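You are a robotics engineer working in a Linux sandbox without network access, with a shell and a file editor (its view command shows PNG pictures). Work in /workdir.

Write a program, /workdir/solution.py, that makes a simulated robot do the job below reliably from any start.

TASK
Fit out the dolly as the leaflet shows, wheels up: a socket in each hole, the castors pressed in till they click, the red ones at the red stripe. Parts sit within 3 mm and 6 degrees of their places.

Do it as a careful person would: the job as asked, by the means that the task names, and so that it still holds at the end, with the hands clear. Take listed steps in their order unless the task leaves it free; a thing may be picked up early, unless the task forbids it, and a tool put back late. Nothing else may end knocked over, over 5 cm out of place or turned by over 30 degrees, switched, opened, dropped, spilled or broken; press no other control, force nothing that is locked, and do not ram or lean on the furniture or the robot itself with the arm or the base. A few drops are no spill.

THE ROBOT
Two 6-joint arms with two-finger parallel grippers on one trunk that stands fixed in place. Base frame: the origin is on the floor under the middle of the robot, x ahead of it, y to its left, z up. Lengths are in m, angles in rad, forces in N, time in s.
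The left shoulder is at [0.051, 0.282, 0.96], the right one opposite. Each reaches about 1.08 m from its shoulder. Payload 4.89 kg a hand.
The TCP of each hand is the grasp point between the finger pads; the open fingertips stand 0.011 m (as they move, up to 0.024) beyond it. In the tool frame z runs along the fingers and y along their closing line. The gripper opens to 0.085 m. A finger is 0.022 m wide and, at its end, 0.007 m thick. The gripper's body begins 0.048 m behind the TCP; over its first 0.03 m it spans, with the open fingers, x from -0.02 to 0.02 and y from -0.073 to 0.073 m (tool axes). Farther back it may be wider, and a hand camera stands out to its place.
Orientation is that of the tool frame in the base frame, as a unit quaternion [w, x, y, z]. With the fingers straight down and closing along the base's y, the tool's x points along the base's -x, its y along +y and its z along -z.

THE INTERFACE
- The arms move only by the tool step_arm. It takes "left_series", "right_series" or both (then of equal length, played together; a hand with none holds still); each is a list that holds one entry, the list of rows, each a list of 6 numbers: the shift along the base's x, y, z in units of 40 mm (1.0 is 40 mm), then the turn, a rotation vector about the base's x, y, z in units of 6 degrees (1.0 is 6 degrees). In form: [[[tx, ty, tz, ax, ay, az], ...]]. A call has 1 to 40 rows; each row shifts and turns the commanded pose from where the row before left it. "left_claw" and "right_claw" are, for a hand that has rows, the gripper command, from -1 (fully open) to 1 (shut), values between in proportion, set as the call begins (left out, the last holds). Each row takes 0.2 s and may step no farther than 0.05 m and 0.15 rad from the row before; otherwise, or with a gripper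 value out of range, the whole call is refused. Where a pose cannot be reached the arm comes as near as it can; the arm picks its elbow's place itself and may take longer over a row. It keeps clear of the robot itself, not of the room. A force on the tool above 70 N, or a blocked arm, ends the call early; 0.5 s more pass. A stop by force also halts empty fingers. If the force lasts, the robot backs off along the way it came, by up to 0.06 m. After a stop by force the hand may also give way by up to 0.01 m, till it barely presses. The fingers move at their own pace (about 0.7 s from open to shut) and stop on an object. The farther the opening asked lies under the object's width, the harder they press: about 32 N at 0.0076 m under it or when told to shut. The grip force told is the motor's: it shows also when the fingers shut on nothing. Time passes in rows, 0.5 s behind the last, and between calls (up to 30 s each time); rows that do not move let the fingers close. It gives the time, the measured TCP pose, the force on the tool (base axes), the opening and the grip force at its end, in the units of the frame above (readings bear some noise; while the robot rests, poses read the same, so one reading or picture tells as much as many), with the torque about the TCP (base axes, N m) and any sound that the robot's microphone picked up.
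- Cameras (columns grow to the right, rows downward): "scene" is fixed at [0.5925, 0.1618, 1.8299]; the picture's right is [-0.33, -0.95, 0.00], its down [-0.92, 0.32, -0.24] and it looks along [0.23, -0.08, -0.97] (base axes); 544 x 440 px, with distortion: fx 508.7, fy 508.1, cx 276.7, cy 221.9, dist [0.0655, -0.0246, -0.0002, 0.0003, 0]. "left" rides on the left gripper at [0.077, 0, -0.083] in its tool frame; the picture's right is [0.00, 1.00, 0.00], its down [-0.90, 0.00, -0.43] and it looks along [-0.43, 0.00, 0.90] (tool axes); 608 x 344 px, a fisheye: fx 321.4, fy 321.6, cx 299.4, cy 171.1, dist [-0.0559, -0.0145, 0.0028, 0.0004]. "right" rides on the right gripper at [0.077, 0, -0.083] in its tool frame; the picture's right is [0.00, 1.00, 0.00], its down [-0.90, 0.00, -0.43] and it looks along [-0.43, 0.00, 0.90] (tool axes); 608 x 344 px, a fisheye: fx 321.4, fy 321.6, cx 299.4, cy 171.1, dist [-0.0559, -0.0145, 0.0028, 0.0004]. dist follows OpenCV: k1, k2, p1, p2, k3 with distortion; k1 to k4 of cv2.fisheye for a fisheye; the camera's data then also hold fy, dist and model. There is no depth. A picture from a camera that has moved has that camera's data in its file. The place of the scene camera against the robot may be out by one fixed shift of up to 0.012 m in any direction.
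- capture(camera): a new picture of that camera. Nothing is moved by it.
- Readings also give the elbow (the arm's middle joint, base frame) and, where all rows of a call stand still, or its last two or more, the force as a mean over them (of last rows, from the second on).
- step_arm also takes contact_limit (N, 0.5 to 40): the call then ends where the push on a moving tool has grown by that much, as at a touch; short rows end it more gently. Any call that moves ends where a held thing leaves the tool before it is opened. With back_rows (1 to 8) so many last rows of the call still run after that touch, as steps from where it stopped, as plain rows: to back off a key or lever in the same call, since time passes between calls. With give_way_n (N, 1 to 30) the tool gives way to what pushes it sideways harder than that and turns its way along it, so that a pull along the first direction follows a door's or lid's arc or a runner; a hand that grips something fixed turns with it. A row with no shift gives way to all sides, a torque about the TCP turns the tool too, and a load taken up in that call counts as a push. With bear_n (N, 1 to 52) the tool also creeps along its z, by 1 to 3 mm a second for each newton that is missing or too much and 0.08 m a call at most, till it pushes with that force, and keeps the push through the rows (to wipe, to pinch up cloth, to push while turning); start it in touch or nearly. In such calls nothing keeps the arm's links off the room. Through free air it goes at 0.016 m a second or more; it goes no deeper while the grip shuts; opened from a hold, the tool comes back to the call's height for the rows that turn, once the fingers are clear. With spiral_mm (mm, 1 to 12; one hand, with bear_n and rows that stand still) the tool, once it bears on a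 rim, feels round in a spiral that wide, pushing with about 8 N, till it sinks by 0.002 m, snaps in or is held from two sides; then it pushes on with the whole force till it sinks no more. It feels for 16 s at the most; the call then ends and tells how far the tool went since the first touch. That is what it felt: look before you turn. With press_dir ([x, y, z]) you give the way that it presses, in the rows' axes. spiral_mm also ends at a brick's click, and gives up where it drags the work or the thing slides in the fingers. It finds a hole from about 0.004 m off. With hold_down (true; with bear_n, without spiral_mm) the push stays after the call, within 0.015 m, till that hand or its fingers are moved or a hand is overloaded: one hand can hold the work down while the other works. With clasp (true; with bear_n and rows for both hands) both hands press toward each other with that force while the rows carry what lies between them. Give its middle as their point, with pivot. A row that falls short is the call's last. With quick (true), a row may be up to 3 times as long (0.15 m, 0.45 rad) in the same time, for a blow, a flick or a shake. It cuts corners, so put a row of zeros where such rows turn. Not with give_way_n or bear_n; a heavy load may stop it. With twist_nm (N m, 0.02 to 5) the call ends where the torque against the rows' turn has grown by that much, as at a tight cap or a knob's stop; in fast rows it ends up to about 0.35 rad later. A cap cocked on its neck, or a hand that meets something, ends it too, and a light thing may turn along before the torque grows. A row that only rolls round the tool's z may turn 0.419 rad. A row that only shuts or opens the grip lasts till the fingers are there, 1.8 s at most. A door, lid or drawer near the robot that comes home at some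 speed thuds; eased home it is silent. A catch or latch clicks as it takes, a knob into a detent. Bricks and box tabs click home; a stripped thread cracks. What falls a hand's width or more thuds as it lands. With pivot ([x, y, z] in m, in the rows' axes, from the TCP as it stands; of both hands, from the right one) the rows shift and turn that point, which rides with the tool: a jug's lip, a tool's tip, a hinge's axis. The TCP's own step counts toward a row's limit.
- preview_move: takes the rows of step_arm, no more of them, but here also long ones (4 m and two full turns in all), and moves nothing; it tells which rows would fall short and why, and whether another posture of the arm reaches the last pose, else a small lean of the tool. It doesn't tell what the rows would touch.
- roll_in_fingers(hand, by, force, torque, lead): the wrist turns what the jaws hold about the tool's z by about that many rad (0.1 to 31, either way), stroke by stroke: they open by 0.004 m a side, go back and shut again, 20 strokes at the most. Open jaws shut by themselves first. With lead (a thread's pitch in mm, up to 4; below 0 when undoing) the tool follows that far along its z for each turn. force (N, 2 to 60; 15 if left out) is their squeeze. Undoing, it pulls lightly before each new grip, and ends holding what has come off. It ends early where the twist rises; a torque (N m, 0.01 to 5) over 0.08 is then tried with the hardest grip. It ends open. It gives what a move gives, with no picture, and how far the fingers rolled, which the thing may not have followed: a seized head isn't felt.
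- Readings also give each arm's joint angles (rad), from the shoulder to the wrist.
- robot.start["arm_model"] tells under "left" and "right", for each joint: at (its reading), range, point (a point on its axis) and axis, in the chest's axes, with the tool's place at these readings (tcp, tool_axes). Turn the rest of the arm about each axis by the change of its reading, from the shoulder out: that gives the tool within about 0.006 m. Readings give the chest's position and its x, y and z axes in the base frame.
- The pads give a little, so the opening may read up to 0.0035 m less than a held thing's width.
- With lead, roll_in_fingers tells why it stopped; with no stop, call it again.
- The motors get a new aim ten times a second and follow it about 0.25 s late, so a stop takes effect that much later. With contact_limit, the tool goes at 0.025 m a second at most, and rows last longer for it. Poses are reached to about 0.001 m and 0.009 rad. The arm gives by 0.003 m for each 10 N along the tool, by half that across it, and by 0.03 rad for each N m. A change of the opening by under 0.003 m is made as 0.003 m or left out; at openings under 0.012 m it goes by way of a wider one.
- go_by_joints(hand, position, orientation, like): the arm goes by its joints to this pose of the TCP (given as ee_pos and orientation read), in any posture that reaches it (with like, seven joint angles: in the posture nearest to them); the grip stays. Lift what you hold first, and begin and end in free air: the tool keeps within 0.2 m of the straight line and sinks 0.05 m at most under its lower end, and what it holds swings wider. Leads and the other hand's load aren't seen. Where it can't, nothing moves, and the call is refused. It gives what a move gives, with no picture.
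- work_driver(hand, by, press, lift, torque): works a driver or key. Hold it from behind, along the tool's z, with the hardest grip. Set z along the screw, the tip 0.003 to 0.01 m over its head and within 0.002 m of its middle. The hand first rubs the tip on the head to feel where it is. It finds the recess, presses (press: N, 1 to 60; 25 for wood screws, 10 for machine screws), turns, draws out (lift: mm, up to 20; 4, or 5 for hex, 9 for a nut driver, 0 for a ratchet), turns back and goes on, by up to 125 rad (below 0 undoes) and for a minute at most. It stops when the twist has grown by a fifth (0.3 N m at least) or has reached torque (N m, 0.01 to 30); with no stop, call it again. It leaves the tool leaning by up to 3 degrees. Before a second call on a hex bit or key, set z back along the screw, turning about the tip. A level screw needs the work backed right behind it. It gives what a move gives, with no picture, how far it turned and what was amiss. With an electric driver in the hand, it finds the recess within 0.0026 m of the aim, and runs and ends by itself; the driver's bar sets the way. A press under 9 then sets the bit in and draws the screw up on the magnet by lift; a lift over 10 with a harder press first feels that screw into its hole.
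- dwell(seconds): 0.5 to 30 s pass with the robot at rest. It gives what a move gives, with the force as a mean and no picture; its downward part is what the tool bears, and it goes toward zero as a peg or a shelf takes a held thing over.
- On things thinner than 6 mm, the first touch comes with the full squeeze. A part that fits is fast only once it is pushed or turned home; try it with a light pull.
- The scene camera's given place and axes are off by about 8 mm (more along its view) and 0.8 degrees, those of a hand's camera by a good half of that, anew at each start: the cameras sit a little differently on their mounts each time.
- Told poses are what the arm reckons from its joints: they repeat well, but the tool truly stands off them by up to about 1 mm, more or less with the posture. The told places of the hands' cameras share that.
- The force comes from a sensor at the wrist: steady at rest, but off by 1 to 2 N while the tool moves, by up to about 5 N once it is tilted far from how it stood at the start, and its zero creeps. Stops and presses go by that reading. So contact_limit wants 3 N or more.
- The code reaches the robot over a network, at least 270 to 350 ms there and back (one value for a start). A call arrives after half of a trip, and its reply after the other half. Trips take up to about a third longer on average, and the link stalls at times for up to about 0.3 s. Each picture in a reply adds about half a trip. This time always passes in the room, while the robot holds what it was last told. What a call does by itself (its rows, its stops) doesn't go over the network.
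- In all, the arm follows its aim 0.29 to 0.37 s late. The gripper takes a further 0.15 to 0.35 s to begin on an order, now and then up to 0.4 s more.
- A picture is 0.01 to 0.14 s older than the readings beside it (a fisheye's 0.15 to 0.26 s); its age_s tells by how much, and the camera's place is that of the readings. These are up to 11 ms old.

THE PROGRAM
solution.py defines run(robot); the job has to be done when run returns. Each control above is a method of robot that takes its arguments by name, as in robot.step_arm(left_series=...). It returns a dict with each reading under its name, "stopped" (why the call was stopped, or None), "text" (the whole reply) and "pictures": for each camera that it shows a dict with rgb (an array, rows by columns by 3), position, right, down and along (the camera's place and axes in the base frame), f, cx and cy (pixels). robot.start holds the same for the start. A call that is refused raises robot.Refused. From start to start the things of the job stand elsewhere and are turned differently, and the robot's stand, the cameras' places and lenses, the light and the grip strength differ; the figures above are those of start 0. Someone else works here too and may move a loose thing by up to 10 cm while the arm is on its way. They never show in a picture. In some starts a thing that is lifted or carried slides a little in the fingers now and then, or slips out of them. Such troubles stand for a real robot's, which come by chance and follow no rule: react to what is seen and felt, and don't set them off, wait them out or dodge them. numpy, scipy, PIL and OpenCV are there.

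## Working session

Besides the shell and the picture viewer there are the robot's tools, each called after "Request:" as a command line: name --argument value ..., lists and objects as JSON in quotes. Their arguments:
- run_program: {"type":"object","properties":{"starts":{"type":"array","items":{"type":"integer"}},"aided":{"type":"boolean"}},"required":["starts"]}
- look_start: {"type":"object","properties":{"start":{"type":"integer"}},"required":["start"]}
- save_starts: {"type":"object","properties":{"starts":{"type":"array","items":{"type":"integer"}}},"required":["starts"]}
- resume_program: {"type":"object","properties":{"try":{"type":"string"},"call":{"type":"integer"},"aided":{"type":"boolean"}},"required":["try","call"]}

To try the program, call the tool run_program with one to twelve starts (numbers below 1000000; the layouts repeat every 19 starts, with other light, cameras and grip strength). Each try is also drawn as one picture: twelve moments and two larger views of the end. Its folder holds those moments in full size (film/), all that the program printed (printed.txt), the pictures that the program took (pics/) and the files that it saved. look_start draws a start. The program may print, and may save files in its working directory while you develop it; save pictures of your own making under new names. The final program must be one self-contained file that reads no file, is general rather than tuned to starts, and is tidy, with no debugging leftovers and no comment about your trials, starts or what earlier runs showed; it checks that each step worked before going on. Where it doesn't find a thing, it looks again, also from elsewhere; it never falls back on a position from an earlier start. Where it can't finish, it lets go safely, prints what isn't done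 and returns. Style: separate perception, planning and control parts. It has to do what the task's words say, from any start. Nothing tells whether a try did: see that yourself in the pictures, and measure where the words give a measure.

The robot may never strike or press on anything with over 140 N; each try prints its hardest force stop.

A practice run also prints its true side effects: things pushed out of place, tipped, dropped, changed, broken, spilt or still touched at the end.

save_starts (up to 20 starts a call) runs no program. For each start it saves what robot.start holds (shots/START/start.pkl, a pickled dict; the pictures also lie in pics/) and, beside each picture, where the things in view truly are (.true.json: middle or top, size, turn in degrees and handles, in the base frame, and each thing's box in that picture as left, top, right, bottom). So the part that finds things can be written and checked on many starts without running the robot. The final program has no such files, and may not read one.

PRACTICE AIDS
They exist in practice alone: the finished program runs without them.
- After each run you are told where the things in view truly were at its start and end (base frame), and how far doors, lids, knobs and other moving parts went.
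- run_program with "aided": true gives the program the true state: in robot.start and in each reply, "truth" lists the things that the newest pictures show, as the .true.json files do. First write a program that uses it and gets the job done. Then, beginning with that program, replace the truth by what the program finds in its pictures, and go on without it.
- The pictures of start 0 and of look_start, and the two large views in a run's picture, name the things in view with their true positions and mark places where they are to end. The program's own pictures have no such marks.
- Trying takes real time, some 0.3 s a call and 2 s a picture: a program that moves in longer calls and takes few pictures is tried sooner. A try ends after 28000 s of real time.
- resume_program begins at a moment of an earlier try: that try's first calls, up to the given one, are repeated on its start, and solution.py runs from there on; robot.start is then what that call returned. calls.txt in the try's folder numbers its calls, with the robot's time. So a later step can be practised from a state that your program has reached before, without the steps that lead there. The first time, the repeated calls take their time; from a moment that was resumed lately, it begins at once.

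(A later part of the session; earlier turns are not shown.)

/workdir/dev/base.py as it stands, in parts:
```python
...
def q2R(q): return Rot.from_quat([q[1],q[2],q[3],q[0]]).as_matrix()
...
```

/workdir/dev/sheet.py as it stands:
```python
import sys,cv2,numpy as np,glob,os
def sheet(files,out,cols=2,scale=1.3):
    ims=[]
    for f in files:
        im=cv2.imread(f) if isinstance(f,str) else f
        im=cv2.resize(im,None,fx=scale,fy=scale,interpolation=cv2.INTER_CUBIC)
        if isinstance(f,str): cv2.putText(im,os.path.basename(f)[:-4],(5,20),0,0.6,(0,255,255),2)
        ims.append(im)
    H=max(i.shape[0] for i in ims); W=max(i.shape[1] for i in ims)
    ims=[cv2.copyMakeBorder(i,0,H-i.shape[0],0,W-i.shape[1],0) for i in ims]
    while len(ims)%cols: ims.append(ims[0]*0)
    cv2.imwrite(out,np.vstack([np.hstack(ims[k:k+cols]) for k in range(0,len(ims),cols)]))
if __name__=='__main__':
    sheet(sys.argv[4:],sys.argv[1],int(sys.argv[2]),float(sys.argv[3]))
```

View /workdir/v/a.png

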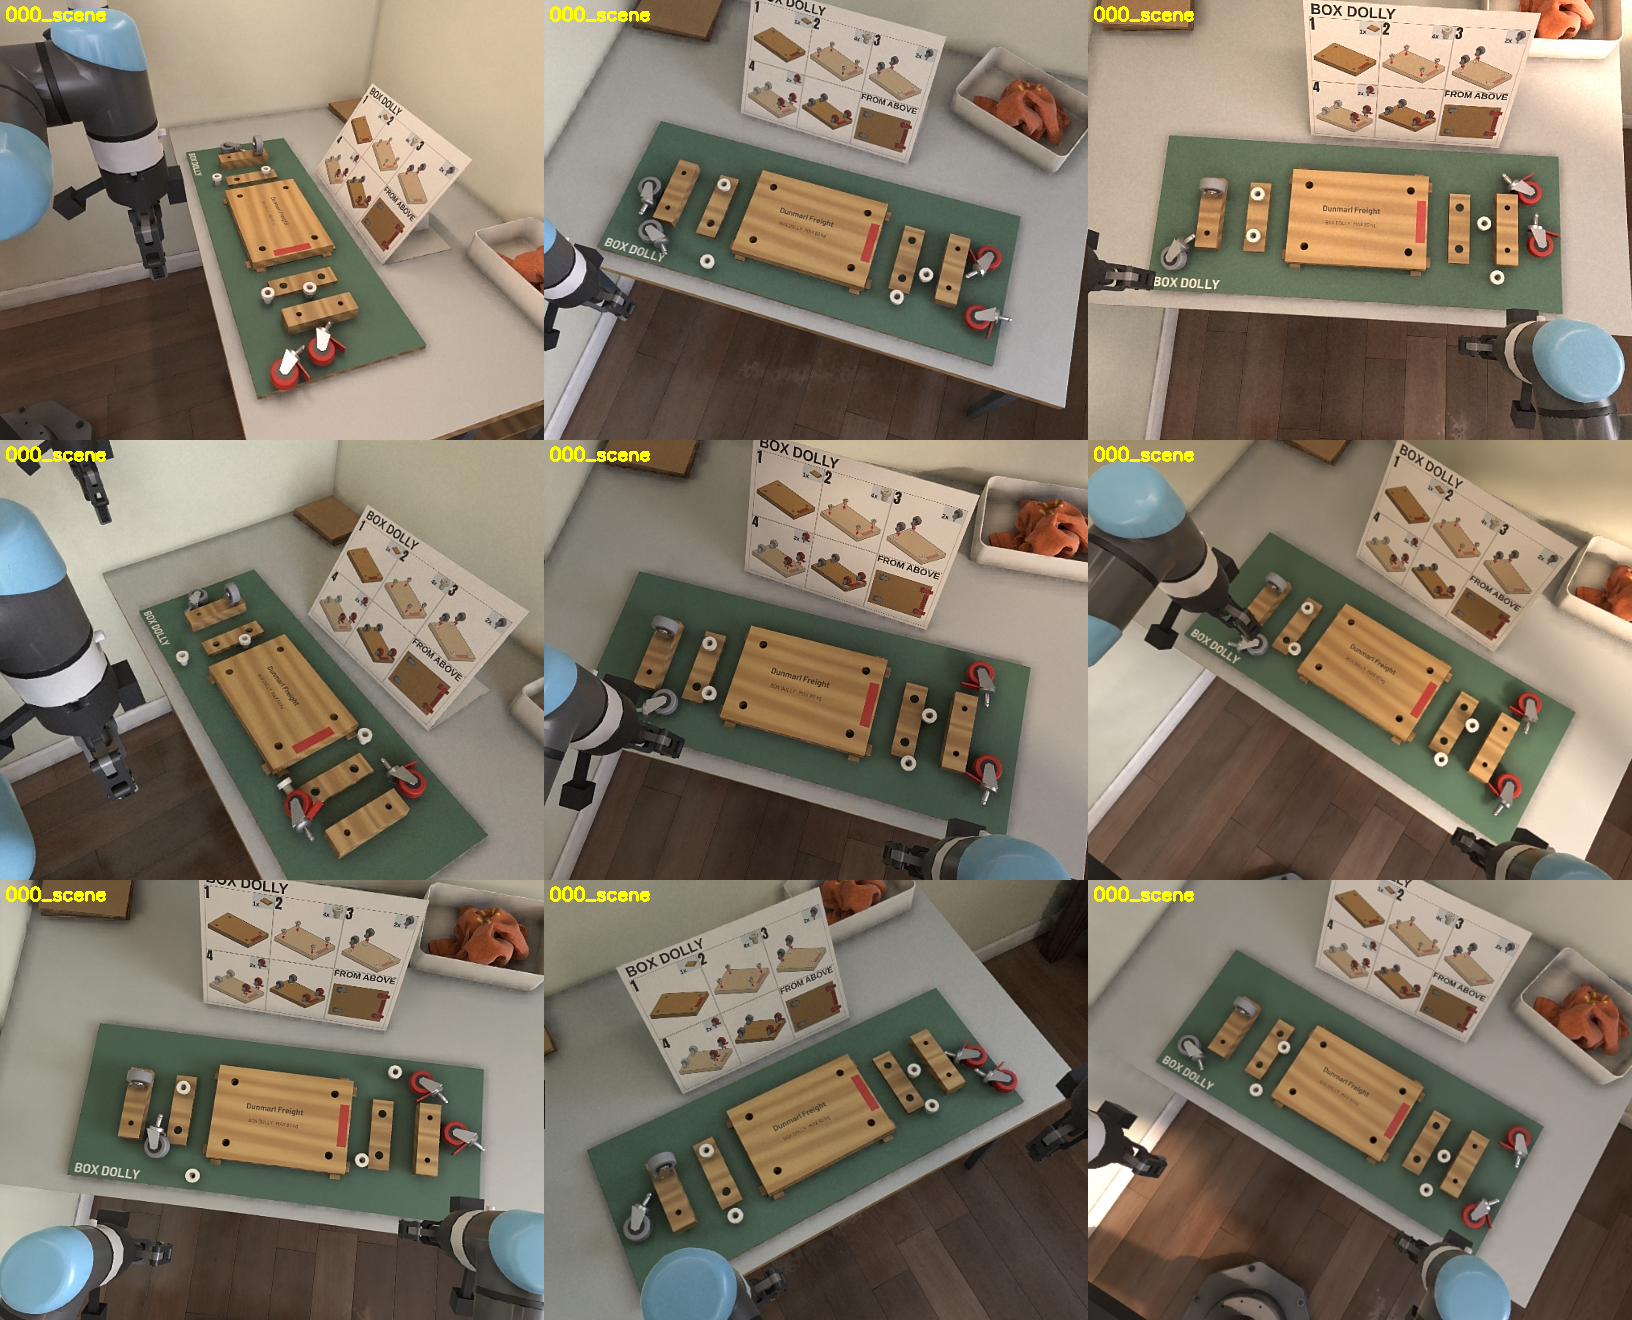

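View /workdir/v/b.png

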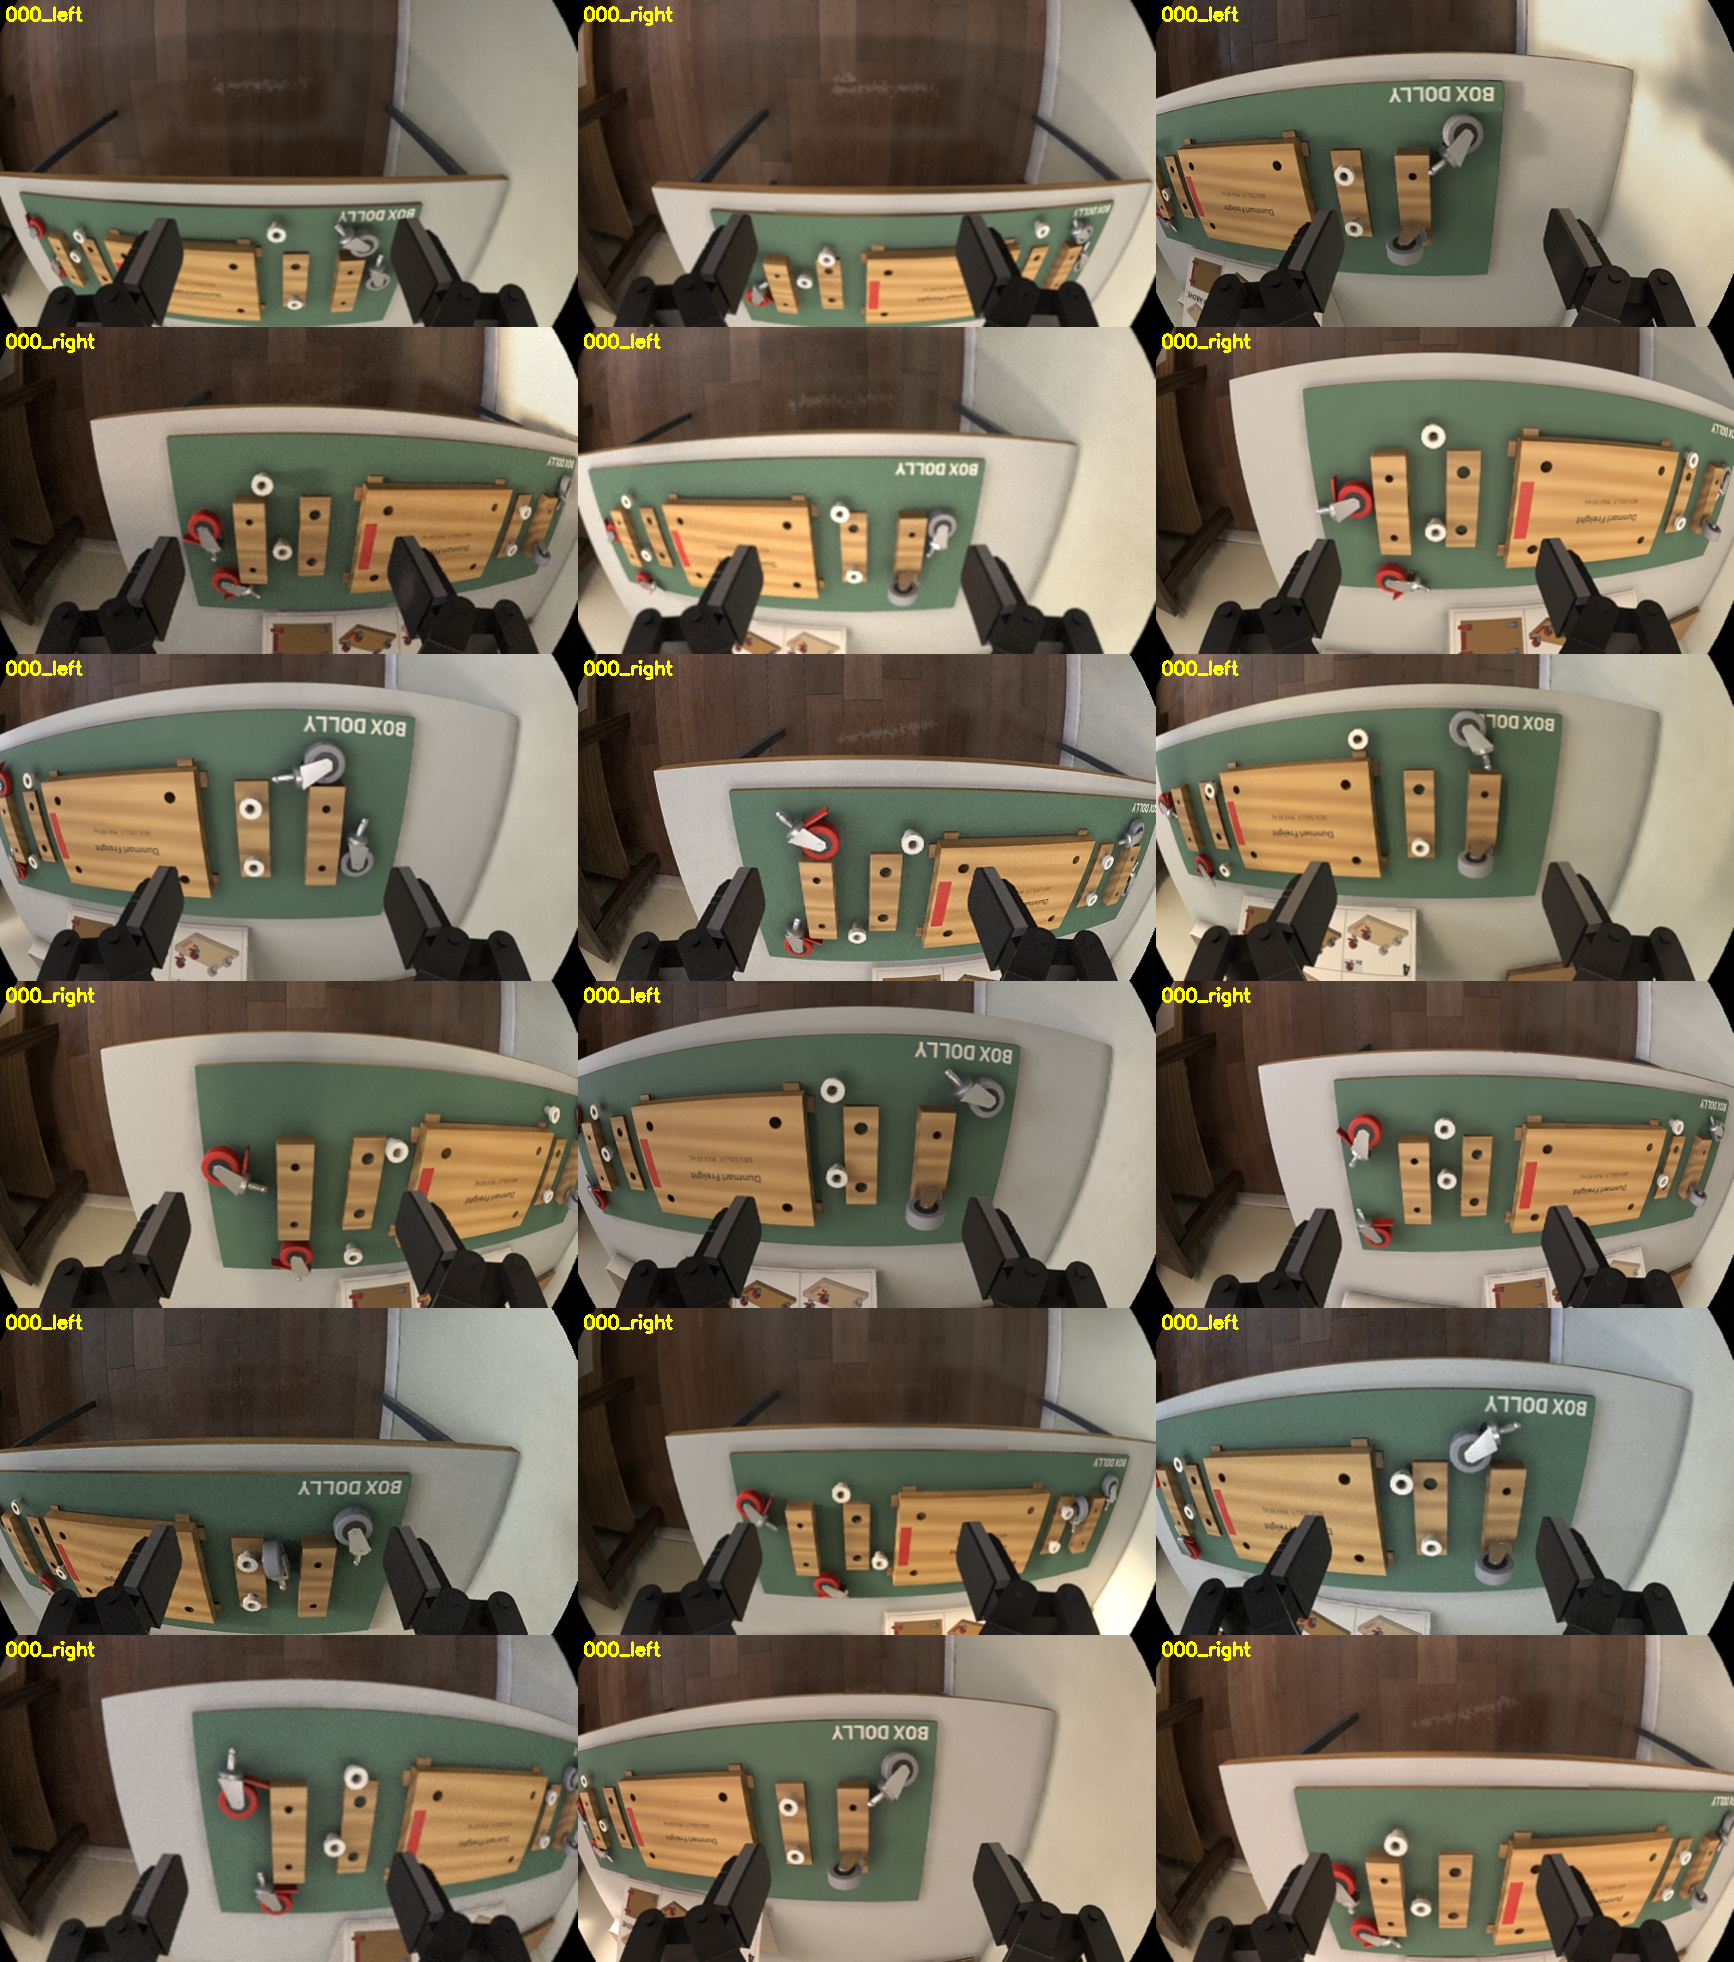

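```bash
cd /workdir; python3 -c "
import cv2,numpy as np
P='runs/003_start0/pics/'
def crop(f,x,y,w,h,s=6): return cv2.resize(cv2.imread(P+f)[y:y+h,x:x+w],None,fx=s,fy=s,interpolation=cv2.INTER_CUBIC)
a=crop('007_left.png',230,90,150,160,5.5); b=crop('042_right.png',240,78,150,160,5.5)
c=crop('047_right.png',215,90,200,150,5.5); d=crop('021_left.png',245,115,100,150,5.5)
cv2.imwrite('v/a.png',np.vstack([np.hstack([a,b]),np.hstack([c,d])]))
"
```

```text
(no output)
```

View /workdir/v/a.png

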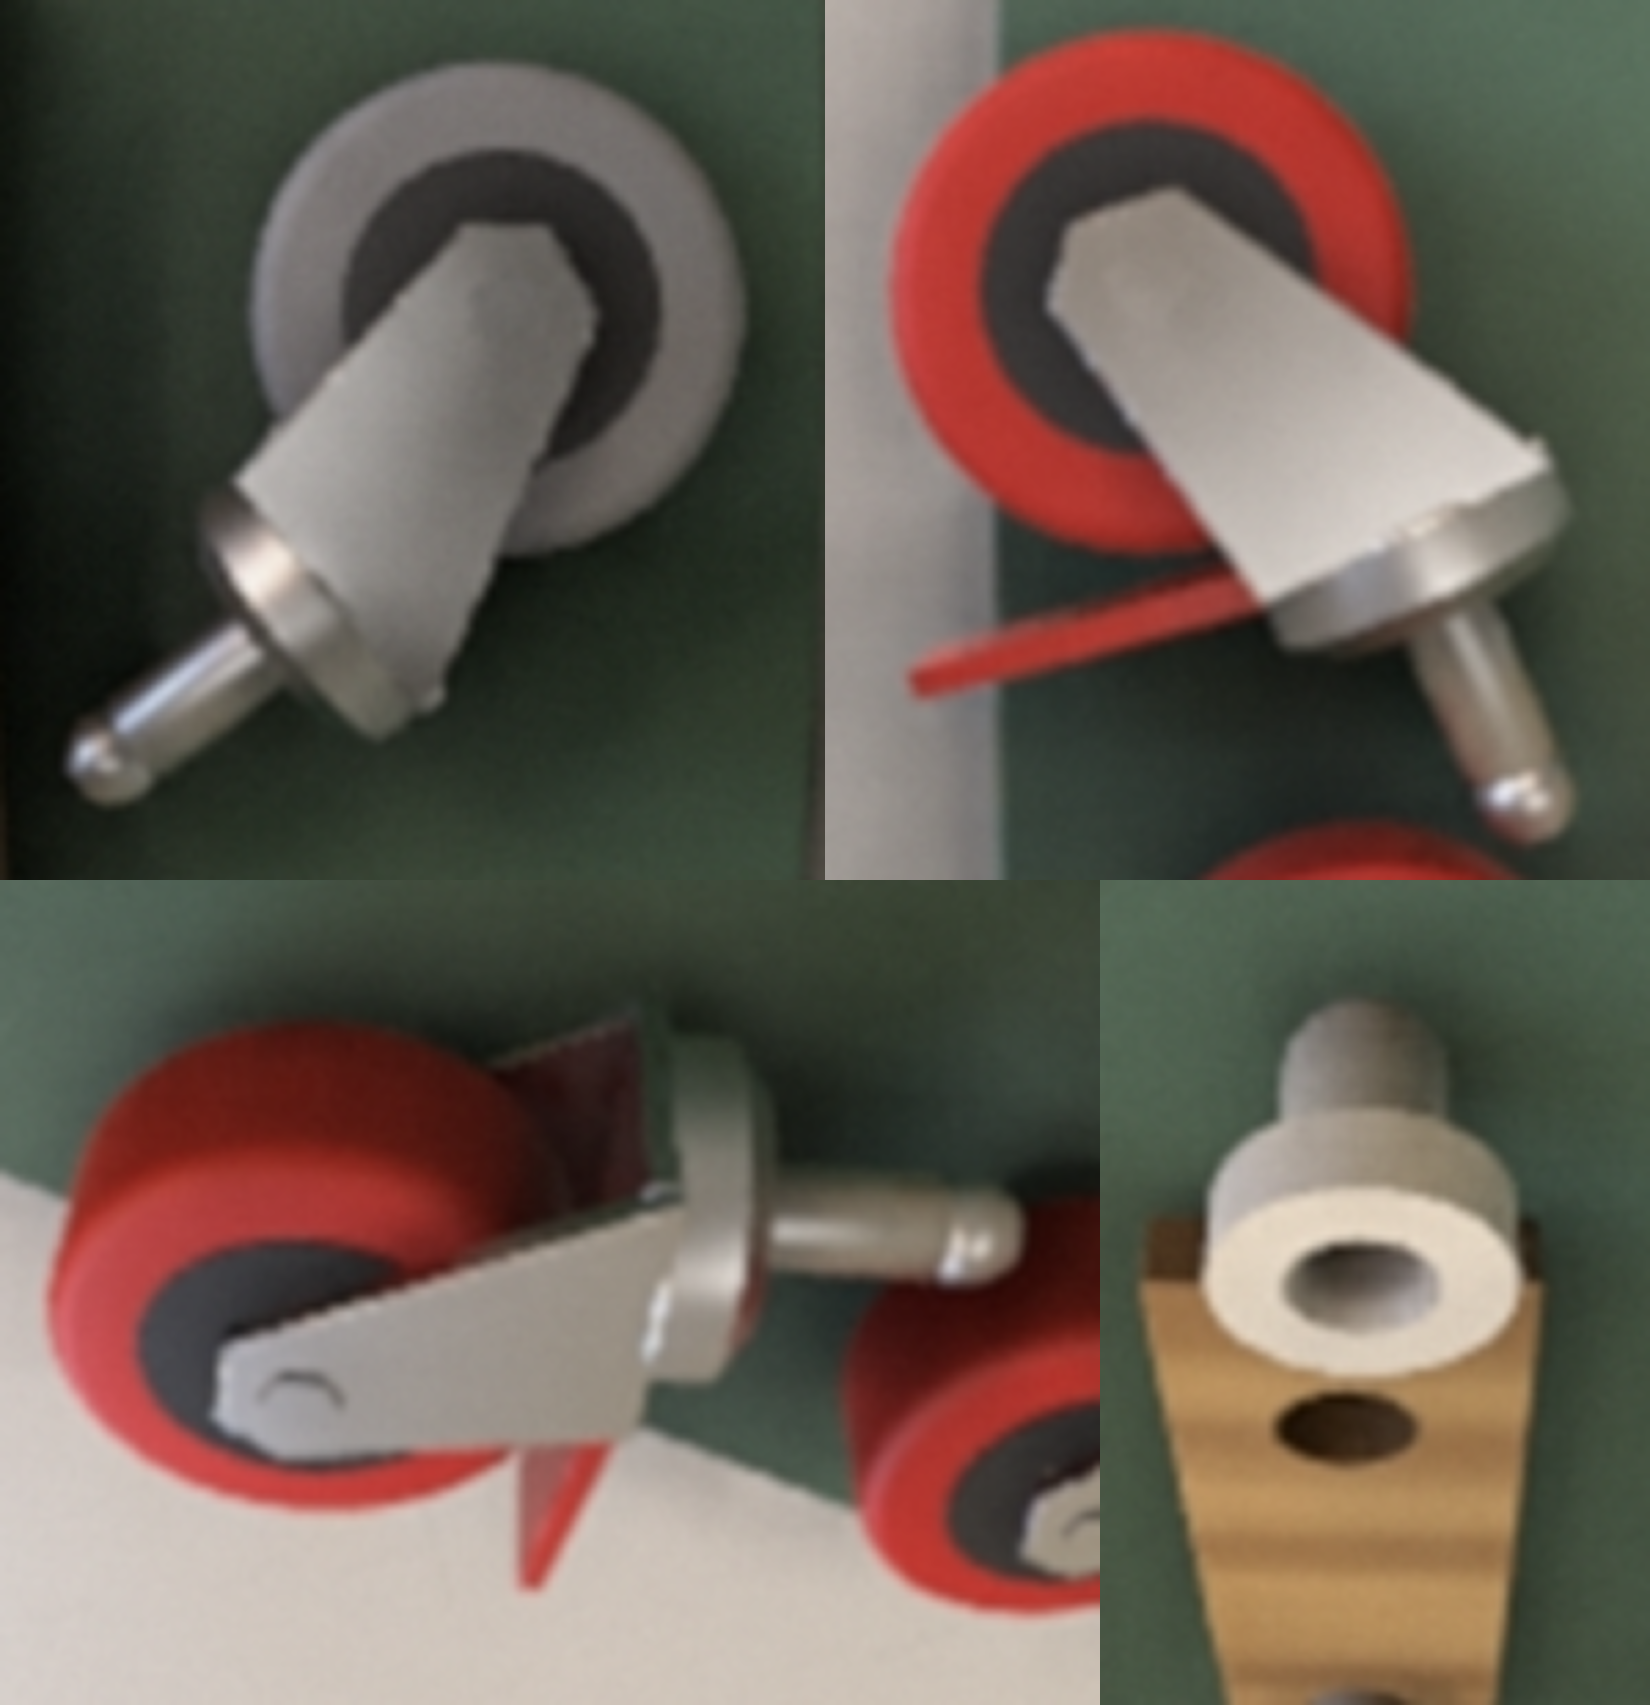

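```bash
cd /workdir; cat > dev/eng0.py <<'EOF'
"""measuring engine (development only)"""
import numpy as np, cv2, pickle
from scipy.spatial import ConvexHull
from scipy.spatial.transform import Rotation
from scipy import ndimage
def turn(v): return Rotation.from_rotvec(v).as_matrix()
def frame(R=None,p=(0,0,0)):
    T=np.eye(4); T[:3,3]=p
    if R is not None: T[:3,:3]=R
    return T
def moved(T,P): return P@T[:3,:3].T+T[:3,3]
def twist(x): return frame(turn(x[3:6]),x[:3])
inv=np.linalg.inv
def box(x,y,z): return np.array([(a,b,c) for a in x for b in y for c in z],float)
def lathe(profile,n=40,axis=2,centre=(0,0,0)):
    a=np.arange(n)*2*np.pi/n
    P=np.concatenate([np.c_[r*np.cos(a),r*np.sin(a),np.full(n,h)] for r,h in profile])
    if axis==1: P=P[:,[0,2,1]]
    return P+centre
def prism(outline,y): return np.array([(x,b,z) for x,z in outline for b in y],float)
class Solid:
    def __init__(s,V,material,creases=True,step=0.002):
        s.V=V; s.material=material
        h=ConvexHull(V)
        s.planes,face=np.unique(h.equations.round(6)+0.0,axis=0,return_inverse=True); face=face.ravel()
        I=[];J=[];Tt=[];F=[]
        for f,(tri,nb) in enumerate(zip(h.simplices,h.neighbors)):
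            for k in range(3):
                g=nb[k]
                if g>f and h.equations[f,:3]@h.equations[g,:3]<1-1e-6:
                    i,j=np.delete(tri,k); n=max(1,int(round(np.linalg.norm(V[i]-V[j])/step)))
                    for t in (np.arange(n)+.5)/n: I.append(i);J.append(j);Tt.append(t);F.append((face[f],face[g]))
        s.i,s.j,s.t,s.f=map(np.array,(I,J,Tt,F))
        s.P=s.pts(V); s.D=V[s.j]-V[s.i]; s.D/=np.linalg.norm(s.D,axis=1)[:,None]
        n=s.planes[:,:3]; s.sharp=((n[s.f[:,0]]*n[s.f[:,1]]).sum(1)<0.55)&creases
        s.N=n[s.f[:,0]]+n[s.f[:,1]]; s.N/=np.linalg.norm(s.N,axis=1)[:,None]
        s.c=(V.min(0)+V.max(0))/2; s.r=np.linalg.norm(V-s.c,axis=1).max()
    def pts(s,V): return V[s.i]*(1-s.t[:,None])+V[s.j]*s.t[:,None]
    def hit(s,eye,P):
        """fraction of way eye->P at which ray enters (inf if never)"""
        D=P-eye; out=np.full(len(P),np.inf)
        L=np.linalg.norm(D,axis=1); near=np.linalg.norm(np.cross(D,s.c-eye),axis=1)<s.r*L
        if near.any():
            a=s.planes[:,:3]@eye+s.planes[:,3]; b=D[near]@s.planes[:,:3].T
            with np.errstate(divide='ignore',invalid='ignore'): t=-a/b
            lo=np.where(b<0,t,-np.inf).max(1); hi=np.where(b>0,t,np.inf).min(1)
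            out[near]=np.where((lo<hi)&(lo>0),lo,np.inf)
        return out
class View:
    def __init__(s,p,hand=None):
        s.p=p; s.rgb=p['rgb']; s.hand=hand
        R=np.array([p['right'],p['down'],p['along']]).T; u,_,vt=np.linalg.svd(R)
        s.told=frame(u@vt,p['position']); s.T=s.told.copy()
        s.im=cv2.GaussianBlur(np.sqrt(s.rgb.astype(np.float32)/255),(0,0),0.6)
    def pix(s,c):
        p=s.p; d=p['dist']
        if p['model']=='fisheye':
            r=np.hypot(c[...,0],c[...,1])+1e-12; th=np.arctan2(r,c[...,2]); t2=th*th
            k=th*(1+t2*(d[0]+t2*(d[1]+t2*(d[2]+t2*d[3]))))/r
            x,y=c[...,0]*k,c[...,1]*k
        else:
            x,y=c[...,0]/c[...,2],c[...,1]/c[...,2]; r2=x*x+y*y; k=1+r2*(d[0]+r2*(d[1]+r2*d[4]))
            x,y=x*k,y*k
        return np.stack([p['f']*x+p['cx'],p['fy']*y+p['cy']],-1)
def contour(solids,view,M,others=()):
    """M: camera from model. returns list of (solid index, sample idx)"""
    eye=inv(M)[:3,3]; out=[]
    for k,s in enumerate(solids):
        fr=(s.planes[:,:3]@eye+s.planes[:,3]>0)[s.f]
        idx=np.nonzero((fr[:,0]!=fr[:,1])|(fr[:,0]&s.sharp))[0]
        out.append(np.c_[np.full(len(idx),k),idx])
    out=np.concatenate(out)
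    P=np.array([solids[k].P[i]+solids[k].N[i]*3e-4 for k,i in out])
    ok=np.ones(len(P),bool)
    for s in solids: ok&=s.hit(eye,P)>1
    for ss,Mo in others:
        X=inv(Mo)@M; e2=inv(Mo)[:3,3]; P2=moved(X,P)
        for s in ss: ok&=s.hit(e2,P2)>1
    uv=view.pix(moved(M,P)); H,W=view.rgb.shape[:2]
    ok&=(uv[:,0]>6)&(uv[:,0]<W-7)&(uv[:,1]>6)&(uv[:,1]<H-7)&(np.hypot(uv[:,0]-W/2,uv[:,1]-H/2)<310)
    return out[ok]
def match(view,M,P,D,L):
    uv=view.pix(moved(M,P)); t=view.pix(moved(M,P+D*1e-4))-uv; t/=np.linalg.norm(t,axis=1)[:,None]+1e-12
    n=np.c_[-t[:,1],t[:,0]]; s=np.arange(-L-1,L+1.01,0.5)
    prof=0
    for a in (-1,0,1):
        q=(uv[:,None]+s[None,:,None]*n[:,None]+a*t[:,None]).astype(np.float32)
        prof=prof+cv2.remap(view.im,q[...,0],q[...,1],cv2.INTER_CUBIC)/3
    g=np.linalg.norm(prof[:,2:]-prof[:,:-2],axis=2); s=s[1:-1]
    pk=(g[:,1:-1]>=g[:,2:])&(g[:,1:-1]>g[:,:-2])
    sc=np.where(pk,np.minimum(g[:,1:-1],0.08)*np.exp(-0.5*(s[1:-1]/(0.7*L))**2),0)
    k=sc.argmax(1)+1; r=np.arange(len(P)); a,b,c=g[r,k-1],g[r,k],g[r,k+1]
    off=s[k]+0.25*(a-c)/np.minimum(a-2*b+c,-1e-9)
    w=np.clip((b-0.012)/0.04,0,1)*(sc.max(1)>0)
    return uv+np.clip(off,-L,L)[:,None]*n,n,w
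def draw(view,items,scale=2,crop=None):
    im=cv2.resize(view.rgb[:,:,::-1],None,fx=scale,fy=scale,interpolation=cv2.INTER_CUBIC)
    allp=[]
    for solids,M,others in items:
        c=contour(solids,view,M,others)
        if not len(c): continue
        P=np.array([solids[k].P[i] for k,i in c]); uv=(view.pix(moved(M,P))+0.5)*scale-0.5; allp.append(uv)
        for u in uv: cv2.circle(im,tuple(np.round(u).astype(int)),1,(255,255,0),-1)
    if crop and allp:
        c=(allp[0].min(0)+allp[0].max(0))/2
        im=cv2.getRectSubPix(im,(crop,crop),tuple(c))
    return im
def solve(builders,jobs,x0,sig,Ls,verbose=False):
    """builders: name -> f(x)-> list of (V,material,creases,step); jobs(x)-> list of (view,name,M,others[(name,M)])"""
    keys=list(x0); x=dict(x0); free=[k for k in keys if sig.get(k,0)>0]
    for L in Ls:
        S={n:[Solid(*a) for a in b(x)] for n,b in builders.items()}
        C=[]
        for view,n,M,oth in jobs(x):
            c=contour(S[n],view,M,[(S[a],b) for a,b in oth])
            if len(c)==0: C.append(None); continue
            P=np.array([S[n][k].P[i] for k,i in c]); D=np.array([S[n][k].D[i] for k,i in c])
            off=np.cumsum([0]+[len(s.P) for s in S[n]])
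            C.append((off[c[:,0]]+c[:,1],)+match(view,M,P,D,L))
        def res(x):
            PP={n:np.concatenate([s.pts(a[0]) for s,a in zip(S[n],b(x))]) for n,b in builders.items()}
            return np.concatenate([((v.pix(moved(M,PP[n][c[0]]))-c[1])*c[2]).sum(1) for (v,n,M,_),c in zip(jobs(x),C) if c is not None])
        w0=np.concatenate([c[3] for c in C if c is not None])
        r=res(x); J=np.array([(res({**x,k:x[k]+1e-5})-r)/1e-5 for k in free]).T
        d=np.zeros(len(free)); pr=np.array([1/sig[k]**2 for k in free]); dx=np.array([x[k]-x0[k] for k in free])
        for it in range(8):
            e=r+J@d; w=w0/(1+(e/(0.25*L))**2)**2/0.5**2
            H=J.T@(J*w[:,None])+np.diag(pr); d=-np.linalg.solve(H,J.T@(w*r)+pr*dx)
        for k,v in zip(free,d): x[k]+=v
        if verbose: print('L',L,'n',len(r),'med',np.median(np.abs(e[w0>.3])).round(3))
    return x,dict(zip(free,np.sqrt(np.diag(np.linalg.inv(H)))))
EOF
cat > dev/models0.py <<'EOF'
from eng0 import *
a=np.arctan2(0.43,0.9028)
MOUNT=frame(np.array([[0,1,0],[-np.cos(a),0,-np.sin(a)],[-np.sin(a),0,np.cos(a)]]).T,(0.077,0,-0.083))
BD=dict(hx=0.11,hy=0.0675,hr=0.008,sx=0.215,sy=-0.005,sw=0.022,sl=0.075,sh=0.012,shr=0.0085,cx=0.31,cw=0.022,cl=0.075,ch=0.03,chr=0.0055,rh=0.045,
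        st0=0.121,st1=0.139,stl=0.045,mx=0.43,my=0.17,dx=0.145,dy=0.1,dz=0.028)
def board(d):
    S=[(box((-d['mx'],d['mx']),(-d['my'],d['my']),(-0.012,0)),'mat',True,0.01),(box((-d['dx'],d['dx']),(-d['dy'],d['dy']),(0,d['dz'])),'wood',True,0.005),
       (box((d['st0'],d['st1']),(-d['stl'],d['stl']),(d['dz'],d['dz']+1e-4)),'red',False,0.004)]
    def hole(x,y,z,r): return (lathe([(r,z),(r,z+1e-4)],24,2,(x,y,0)),'hole',False,0.003)
    for s in (-1,1):
        for k in 'sc':
            S.append((box((s*d[k+'x']-d[k+'w'],s*d[k+'x']+d[k+'w']),(d['sy']-d[k+'l'],d['sy']+d[k+'l']),(0,d[k+'h'])),'wood',True,0.005))
            for t in (-1,1): S.append(hole(s*d[k+'x'],d['sy']+t*d['rh'],d[k+'h'],d[k+'hr']))
        for t in (-1,1): S.append(hole(s*d['hx'],t*d['hy'],d['dz'],d['hr']))
    return S
def tip(w): return 0.011+np.sqrt(0.0575**2-(w/2-0.0055)**2)-0.044
FD=dict(fw=0.011,ft=0.007,fz=0.0,fy=0.0,fl=0.0375)
def fingers(d,w=0.085):
    z=tip(w)+d['fz']; y=w/2+d['fy']
    return [(box((-d['fw'],d['fw']),(s*y,s*(y+d['ft'])),(z-d['fl'],z)),'pad',True,0.002) for s in (-1,1)]
def fingermask(d,w=0.085):
    z=tip(w); y=w/2
    S=[]
    for s in (-1,1):
        S.append((np.r_[box((-.013,.013),(s*(y-.002),s*(y+.009)),(z+.002,z-.039)),box((-.015,.015),(s*(y+.021),),(z-.039,z-.02))],'pad',True,0.002))
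        S.append((box((-.021,.021),(s*(y-.003),s*(y+.036)),(z-.036,z-.07)),'pad',True,0.002))
    return S
CD=dict(wx=0.013,wz=0.040,wr=0.025,wt=0.011,wc=0.003,hub=0.015,hubt=0.0115,crr=0.016,cr0=0.002,cr1=0.007,crr0=0.012,
        py=0.0155,pt=0.002,p0x=-0.015,p1x=0.015,pz=0.007,p2x=0.0215,p2z=0.041,p3x=0.015,p3z=0.049,p4x=0.006,p4z=0.046,
        sr=0.0047,sl=0.026,l0x=0.014,l0z=0.008,l1x=0.049,l1z=0.027,lt=0.0017,lw=0.009)
def castor(d,red=True):
    c=(d['wx'],0,d['wz']); r,t,k=d['wr'],d['wt'],d['wc']
    S=[(lathe([(r-k,-t),(r-.3*k,-t+.3*k),(r,-t+k),(r,t-k),(r-.3*k,t-.3*k),(r-k,t)],48,1,c),'tyre',False,0.002),
       (lathe([(d['hub'],-d['hubt']),(d['hub'],d['hubt'])],32,1,c),'hub',True,0.002),
       (lathe([(d['crr0'],0),(d['crr'],d['cr0']),(d['crr'],d['cr1'])],32),'steel',True,0.002),
       (lathe([(d['sr'],0.001),(d['sr'],-d['sl']+d['sr']),(d['sr']*.85,-d['sl']+d['sr']*.47),(d['sr']*.45,-d['sl']+d['sr']*.1),(d['sr']*.1,-d['sl'])],20),'steel',False,0.002)]
    o=[(d['p0x'],d['pz']),(d['p1x'],d['pz']),(d['p2x'],d['p2z']),(d['p3x'],d['p3z']),(d['p4x'],d['p4z'])]
    for s in (-1,1): S.append((prism(o,(s*d['py'],s*(d['py']-d['pt']))),'steel',False,0.002))
    if red:
        a=np.array([d['l0x'],d['l0z']]); b=np.array([d['l1x'],d['l1z']]); n=(b-a)[::-1]*[-1,1]; n*=d['lt']/np.linalg.norm(n)
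        S.append((prism([a-n,a+n,b+n,b-n],(-d['lw'],d['lw'])),'tyre',True,0.002))
    return S
SD=dict(fr=0.014,fh=0.01,br=0.0075,ir=0.007)
def socket(d):
    return [(lathe([(d['fr'],0),(d['fr'],d['fh'])],40),'white',True,0.002),(lathe([(d['br'],d['fh']-0.03),(d['br'],0.0005)],24),'white',True,0.002),
            (lathe([(d['ir'],d['fh']),(d['ir'],d['fh']+1e-4)],24),'hole',False,0.002)]
def Rz(a): return turn([0,0,np.radians(a)])
def get6(x,p): return np.array([x[p+str(i)] for i in range(6)])
EOF
cat > dev/m1.py <<'EOF'
import sys; sys.path.insert(0,'/workdir/dev')
from models0 import *
from sheet import sheet
from base import q2R
log=pickle.load(open('runs/003_start0/log.pkl','rb'))
V=[]
for e in log:
    if e['cam']=='scene': continue
    v=View(e['reply']['pictures'][e['cam']],e['cam']); st=e['state']; h=e['cam']
    v.tool=frame(q2R(st[h+'_orientation']),st[h+'_ee_pos']); v.w=st[h+'_grip_width']; v.tag=e['tag']
    m=inv(v.tool)@v.told
    print(h,e['tag'],m[:3,3].round(4),np.degrees(Rotation.from_matrix(inv(MOUNT)[:3,:3]@m[:3,:3]).as_rotvec()).round(2))
    if v.w>0.08 and e['tag'] not in ('leaflet',''): V.append(v)
x0={**BD,**FD}; sig={}
for h in ('left','right','b'):
    for i in range(6): x0[h+str(i)]=0.; sig[h+str(i)]=0.005 if i<3 else 0.01
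for i in range(6): sig['b'+str(i)]=1e-6
B=frame(Rz(-90),(0.855,0.1,0.752))
def jobs(x):
    J=[]
    for v in V:
        d=twist(get6(x,v.hand)); Mt=inv(MOUNT@d)
        J.append((v,'board',inv(v.told@d)@B@twist(get6(x,'b')),[('mask',Mt)]))
    return J
bl=dict(board=board,mask=fingermask)
x,s=solve(bl,jobs,x0,sig,[12,10,8,6,5,4],True)
for k in BD: sig[k]=0.003
for i in range(6): sig['b'+str(i)]=0.003
x0={**x}
x,s=solve(bl,jobs,x0,sig,[5,4,3,3,2,2],True)
print({k:(round(x[k]*1000,2),round(s[k]*1000,2)) for k in s})
S=[Solid(*a) for a in board(x)]; Fm=[Solid(*a) for a in fingermask(x)]; F=[Solid(*a) for a in fingers(x)]
ims=[draw(v,[(S,M,[(Fm,o[0][1])]),(F,o[0][1],[])],1.5) for v,n,M,o in jobs(x)]
sheet(ims[:2]+ims[6:12],'v/a.png',2,1)
pickle.dump(x,open('dev/x1.pkl','wb'))
EOF
time python3 dev/m1.py
```

```text
left  [ 0.0787 -0.0007 -0.0835] [-0.07 -0.01 -0.03]
left over [ 0.0783 -0.0006 -0.0829] [-0.06  0.    0.07]
left grey lying [ 0.0785 -0.0007 -0.0827] [-0.15  0.02  0.08]
left grey lying [ 0.0782 -0.0004 -0.0836] [-0.01 -0.08 -0.02]
left grey standing [ 0.0782 -0.0004 -0.084 ] [-0.1  -0.06  0.04]
left grey standing [ 0.0777  0.0007 -0.084 ] [-0.01 -0.04 -0.04]
left socket [ 0.0784 -0.0005 -0.0831] [-0.15 -0.08  0.07]
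left socket [ 0.0783 -0.0007 -0.0839] [-0.1  -0.07  0.04]
left deck [ 0.0784 -0.0005 -0.0829] [-0.06 -0.09  0.03]
left leaflet [ 0.0775 -0.0009 -0.0838] [-0.09 -0.08  0.11]
left w [ 0.0783 -0.0002 -0.0837] [-0.09 -0.04 -0.  ]
left w [ 0.0782 -0.0005 -0.0835] [-0.04  0.02  0.1 ]
right over [ 0.0775 -0.0014 -0.0816] [-0.1  -0.03 -0.  ]
right red lying [ 0.0766 -0.0016 -0.0817] [ 0.03 -0.01  0.09]
right red lying [ 0.0767 -0.0012 -0.0816] [-0.06 -0.04  0.07]
right red lying [ 0.078  -0.0014 -0.0823] [-0.1  -0.09  0.09]
right red lying [ 0.0764 -0.001  -0.0815] [ 0.01 -0.01  0.15]
right red lying [ 0.0784 -0.0004 -0.0828] [ 0.03 -0.05 -0.01]
right leaflet [ 0.0779 -0.0017 -0.0826] [-0.11  0.02 -0.02]
L 12 n 5325 med 0.743
L 10 n 5273 med 0.553
L 8 n 5269 med 0.534
L 6 n 5266 med 0.518
L 5 n 5268 med 0.505
L 4 n 5273 med 0.488
L 5 n 5274 med 0.245
L 4 n 5325 med 0.239
L 3 n 5326 med 0.227
L 3 n 5327 med 0.228
L 2 n 5326 med 0.222
L 2 n 5329 med 0.221
{'hx': (np.float64(108.08), np.float64(0.09)), 'hy': (np.float64(66.03), np.float64(0.07)), 'hr': (np.float64(7.32), np.float64(0.06)), 'sx': (np.float64(215.3), np.float64(0.04)), 'sy': (np.float64(-4.99), np.float64(0.05)), 'sw': (np.float64(22.25), np.float64(0.02)), 'sl': (np.float64(75.16), np.float64(0.05)), 'sh': (np.float64(10.39), np.float64(0.06)), 'shr': (np.float64(8.25), np.float64(0.04)), 'cx': (np.float64(310.43), np.float64(0.04)), 'cw': (np.float64(22.11), np.float64(0.02)), 'cl': (np.float64(75.05), np.float64(0.04)), 'ch': (np.float64(30.43), np.float64(0.06)), 'chr': (np.float64(5.02), np.float64(0.04)), 'rh': (np.float64(44.93), np.float64(0.05)), 'st0': (np.float64(122.26), np.float64(0.17)), 'st1': (np.float64(141.04), np.float64(0.13)), 'stl': (np.float64(44.74), np.float64(0.15)), 'mx': (np.float64(430.04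), np.float64(0.06)), 'my': (np.float64(169.75), np.float64(0.05)), 'dx': (np.float64(145.47), np.float64(0.05)), 'dy': (np.float64(100.27), np.float64(0.04)), 'dz': (np.float64(28.6), np.float64(0.06)), 'left0': (np.float64(3.06), np.float64(0.1)), 'left1': (np.float64(-1.22), np.float64(0.1)), 'left2': (np.float64(5.27), np.float64(0.06)), 'left3': (np.float64(-4.53), np.float64(0.26)), 'left4': (np.float64(5.47), np.float64(0.16)), 'left5': (np.float64(1.13), np.float64(0.14)), 'right0': (np.float64(-4.79), np.float64(0.09)), 'right1': (np.float64(-1.27), np.float64(0.1)), 'right2': (np.float64(-3.97), np.float64(0.1)), 'right3': (np.float64(-0.84), np.float64(0.29)), 'right4': (np.float64(-1.27), np.float64(0.26)), 'right5': (np.float64(-0.69), np.float64(0.2)), 'b0': (np.float64(1.03), np.float64(0.06)), 'b1': (np.float64(-1.3), np.float64(0.06)), 'b2': (np.float64(-1.5), np.float64(0.07)), 'b3': (np.float64(1.38), np.float64(0.27)), 'b4': (np.float64(2.59), np.float64(0.14)), 'b5': (np.float64(0.64), np.float64(0.1))}
real	0m4.234s
user	0m5.074s
sys	0m0.303s
```

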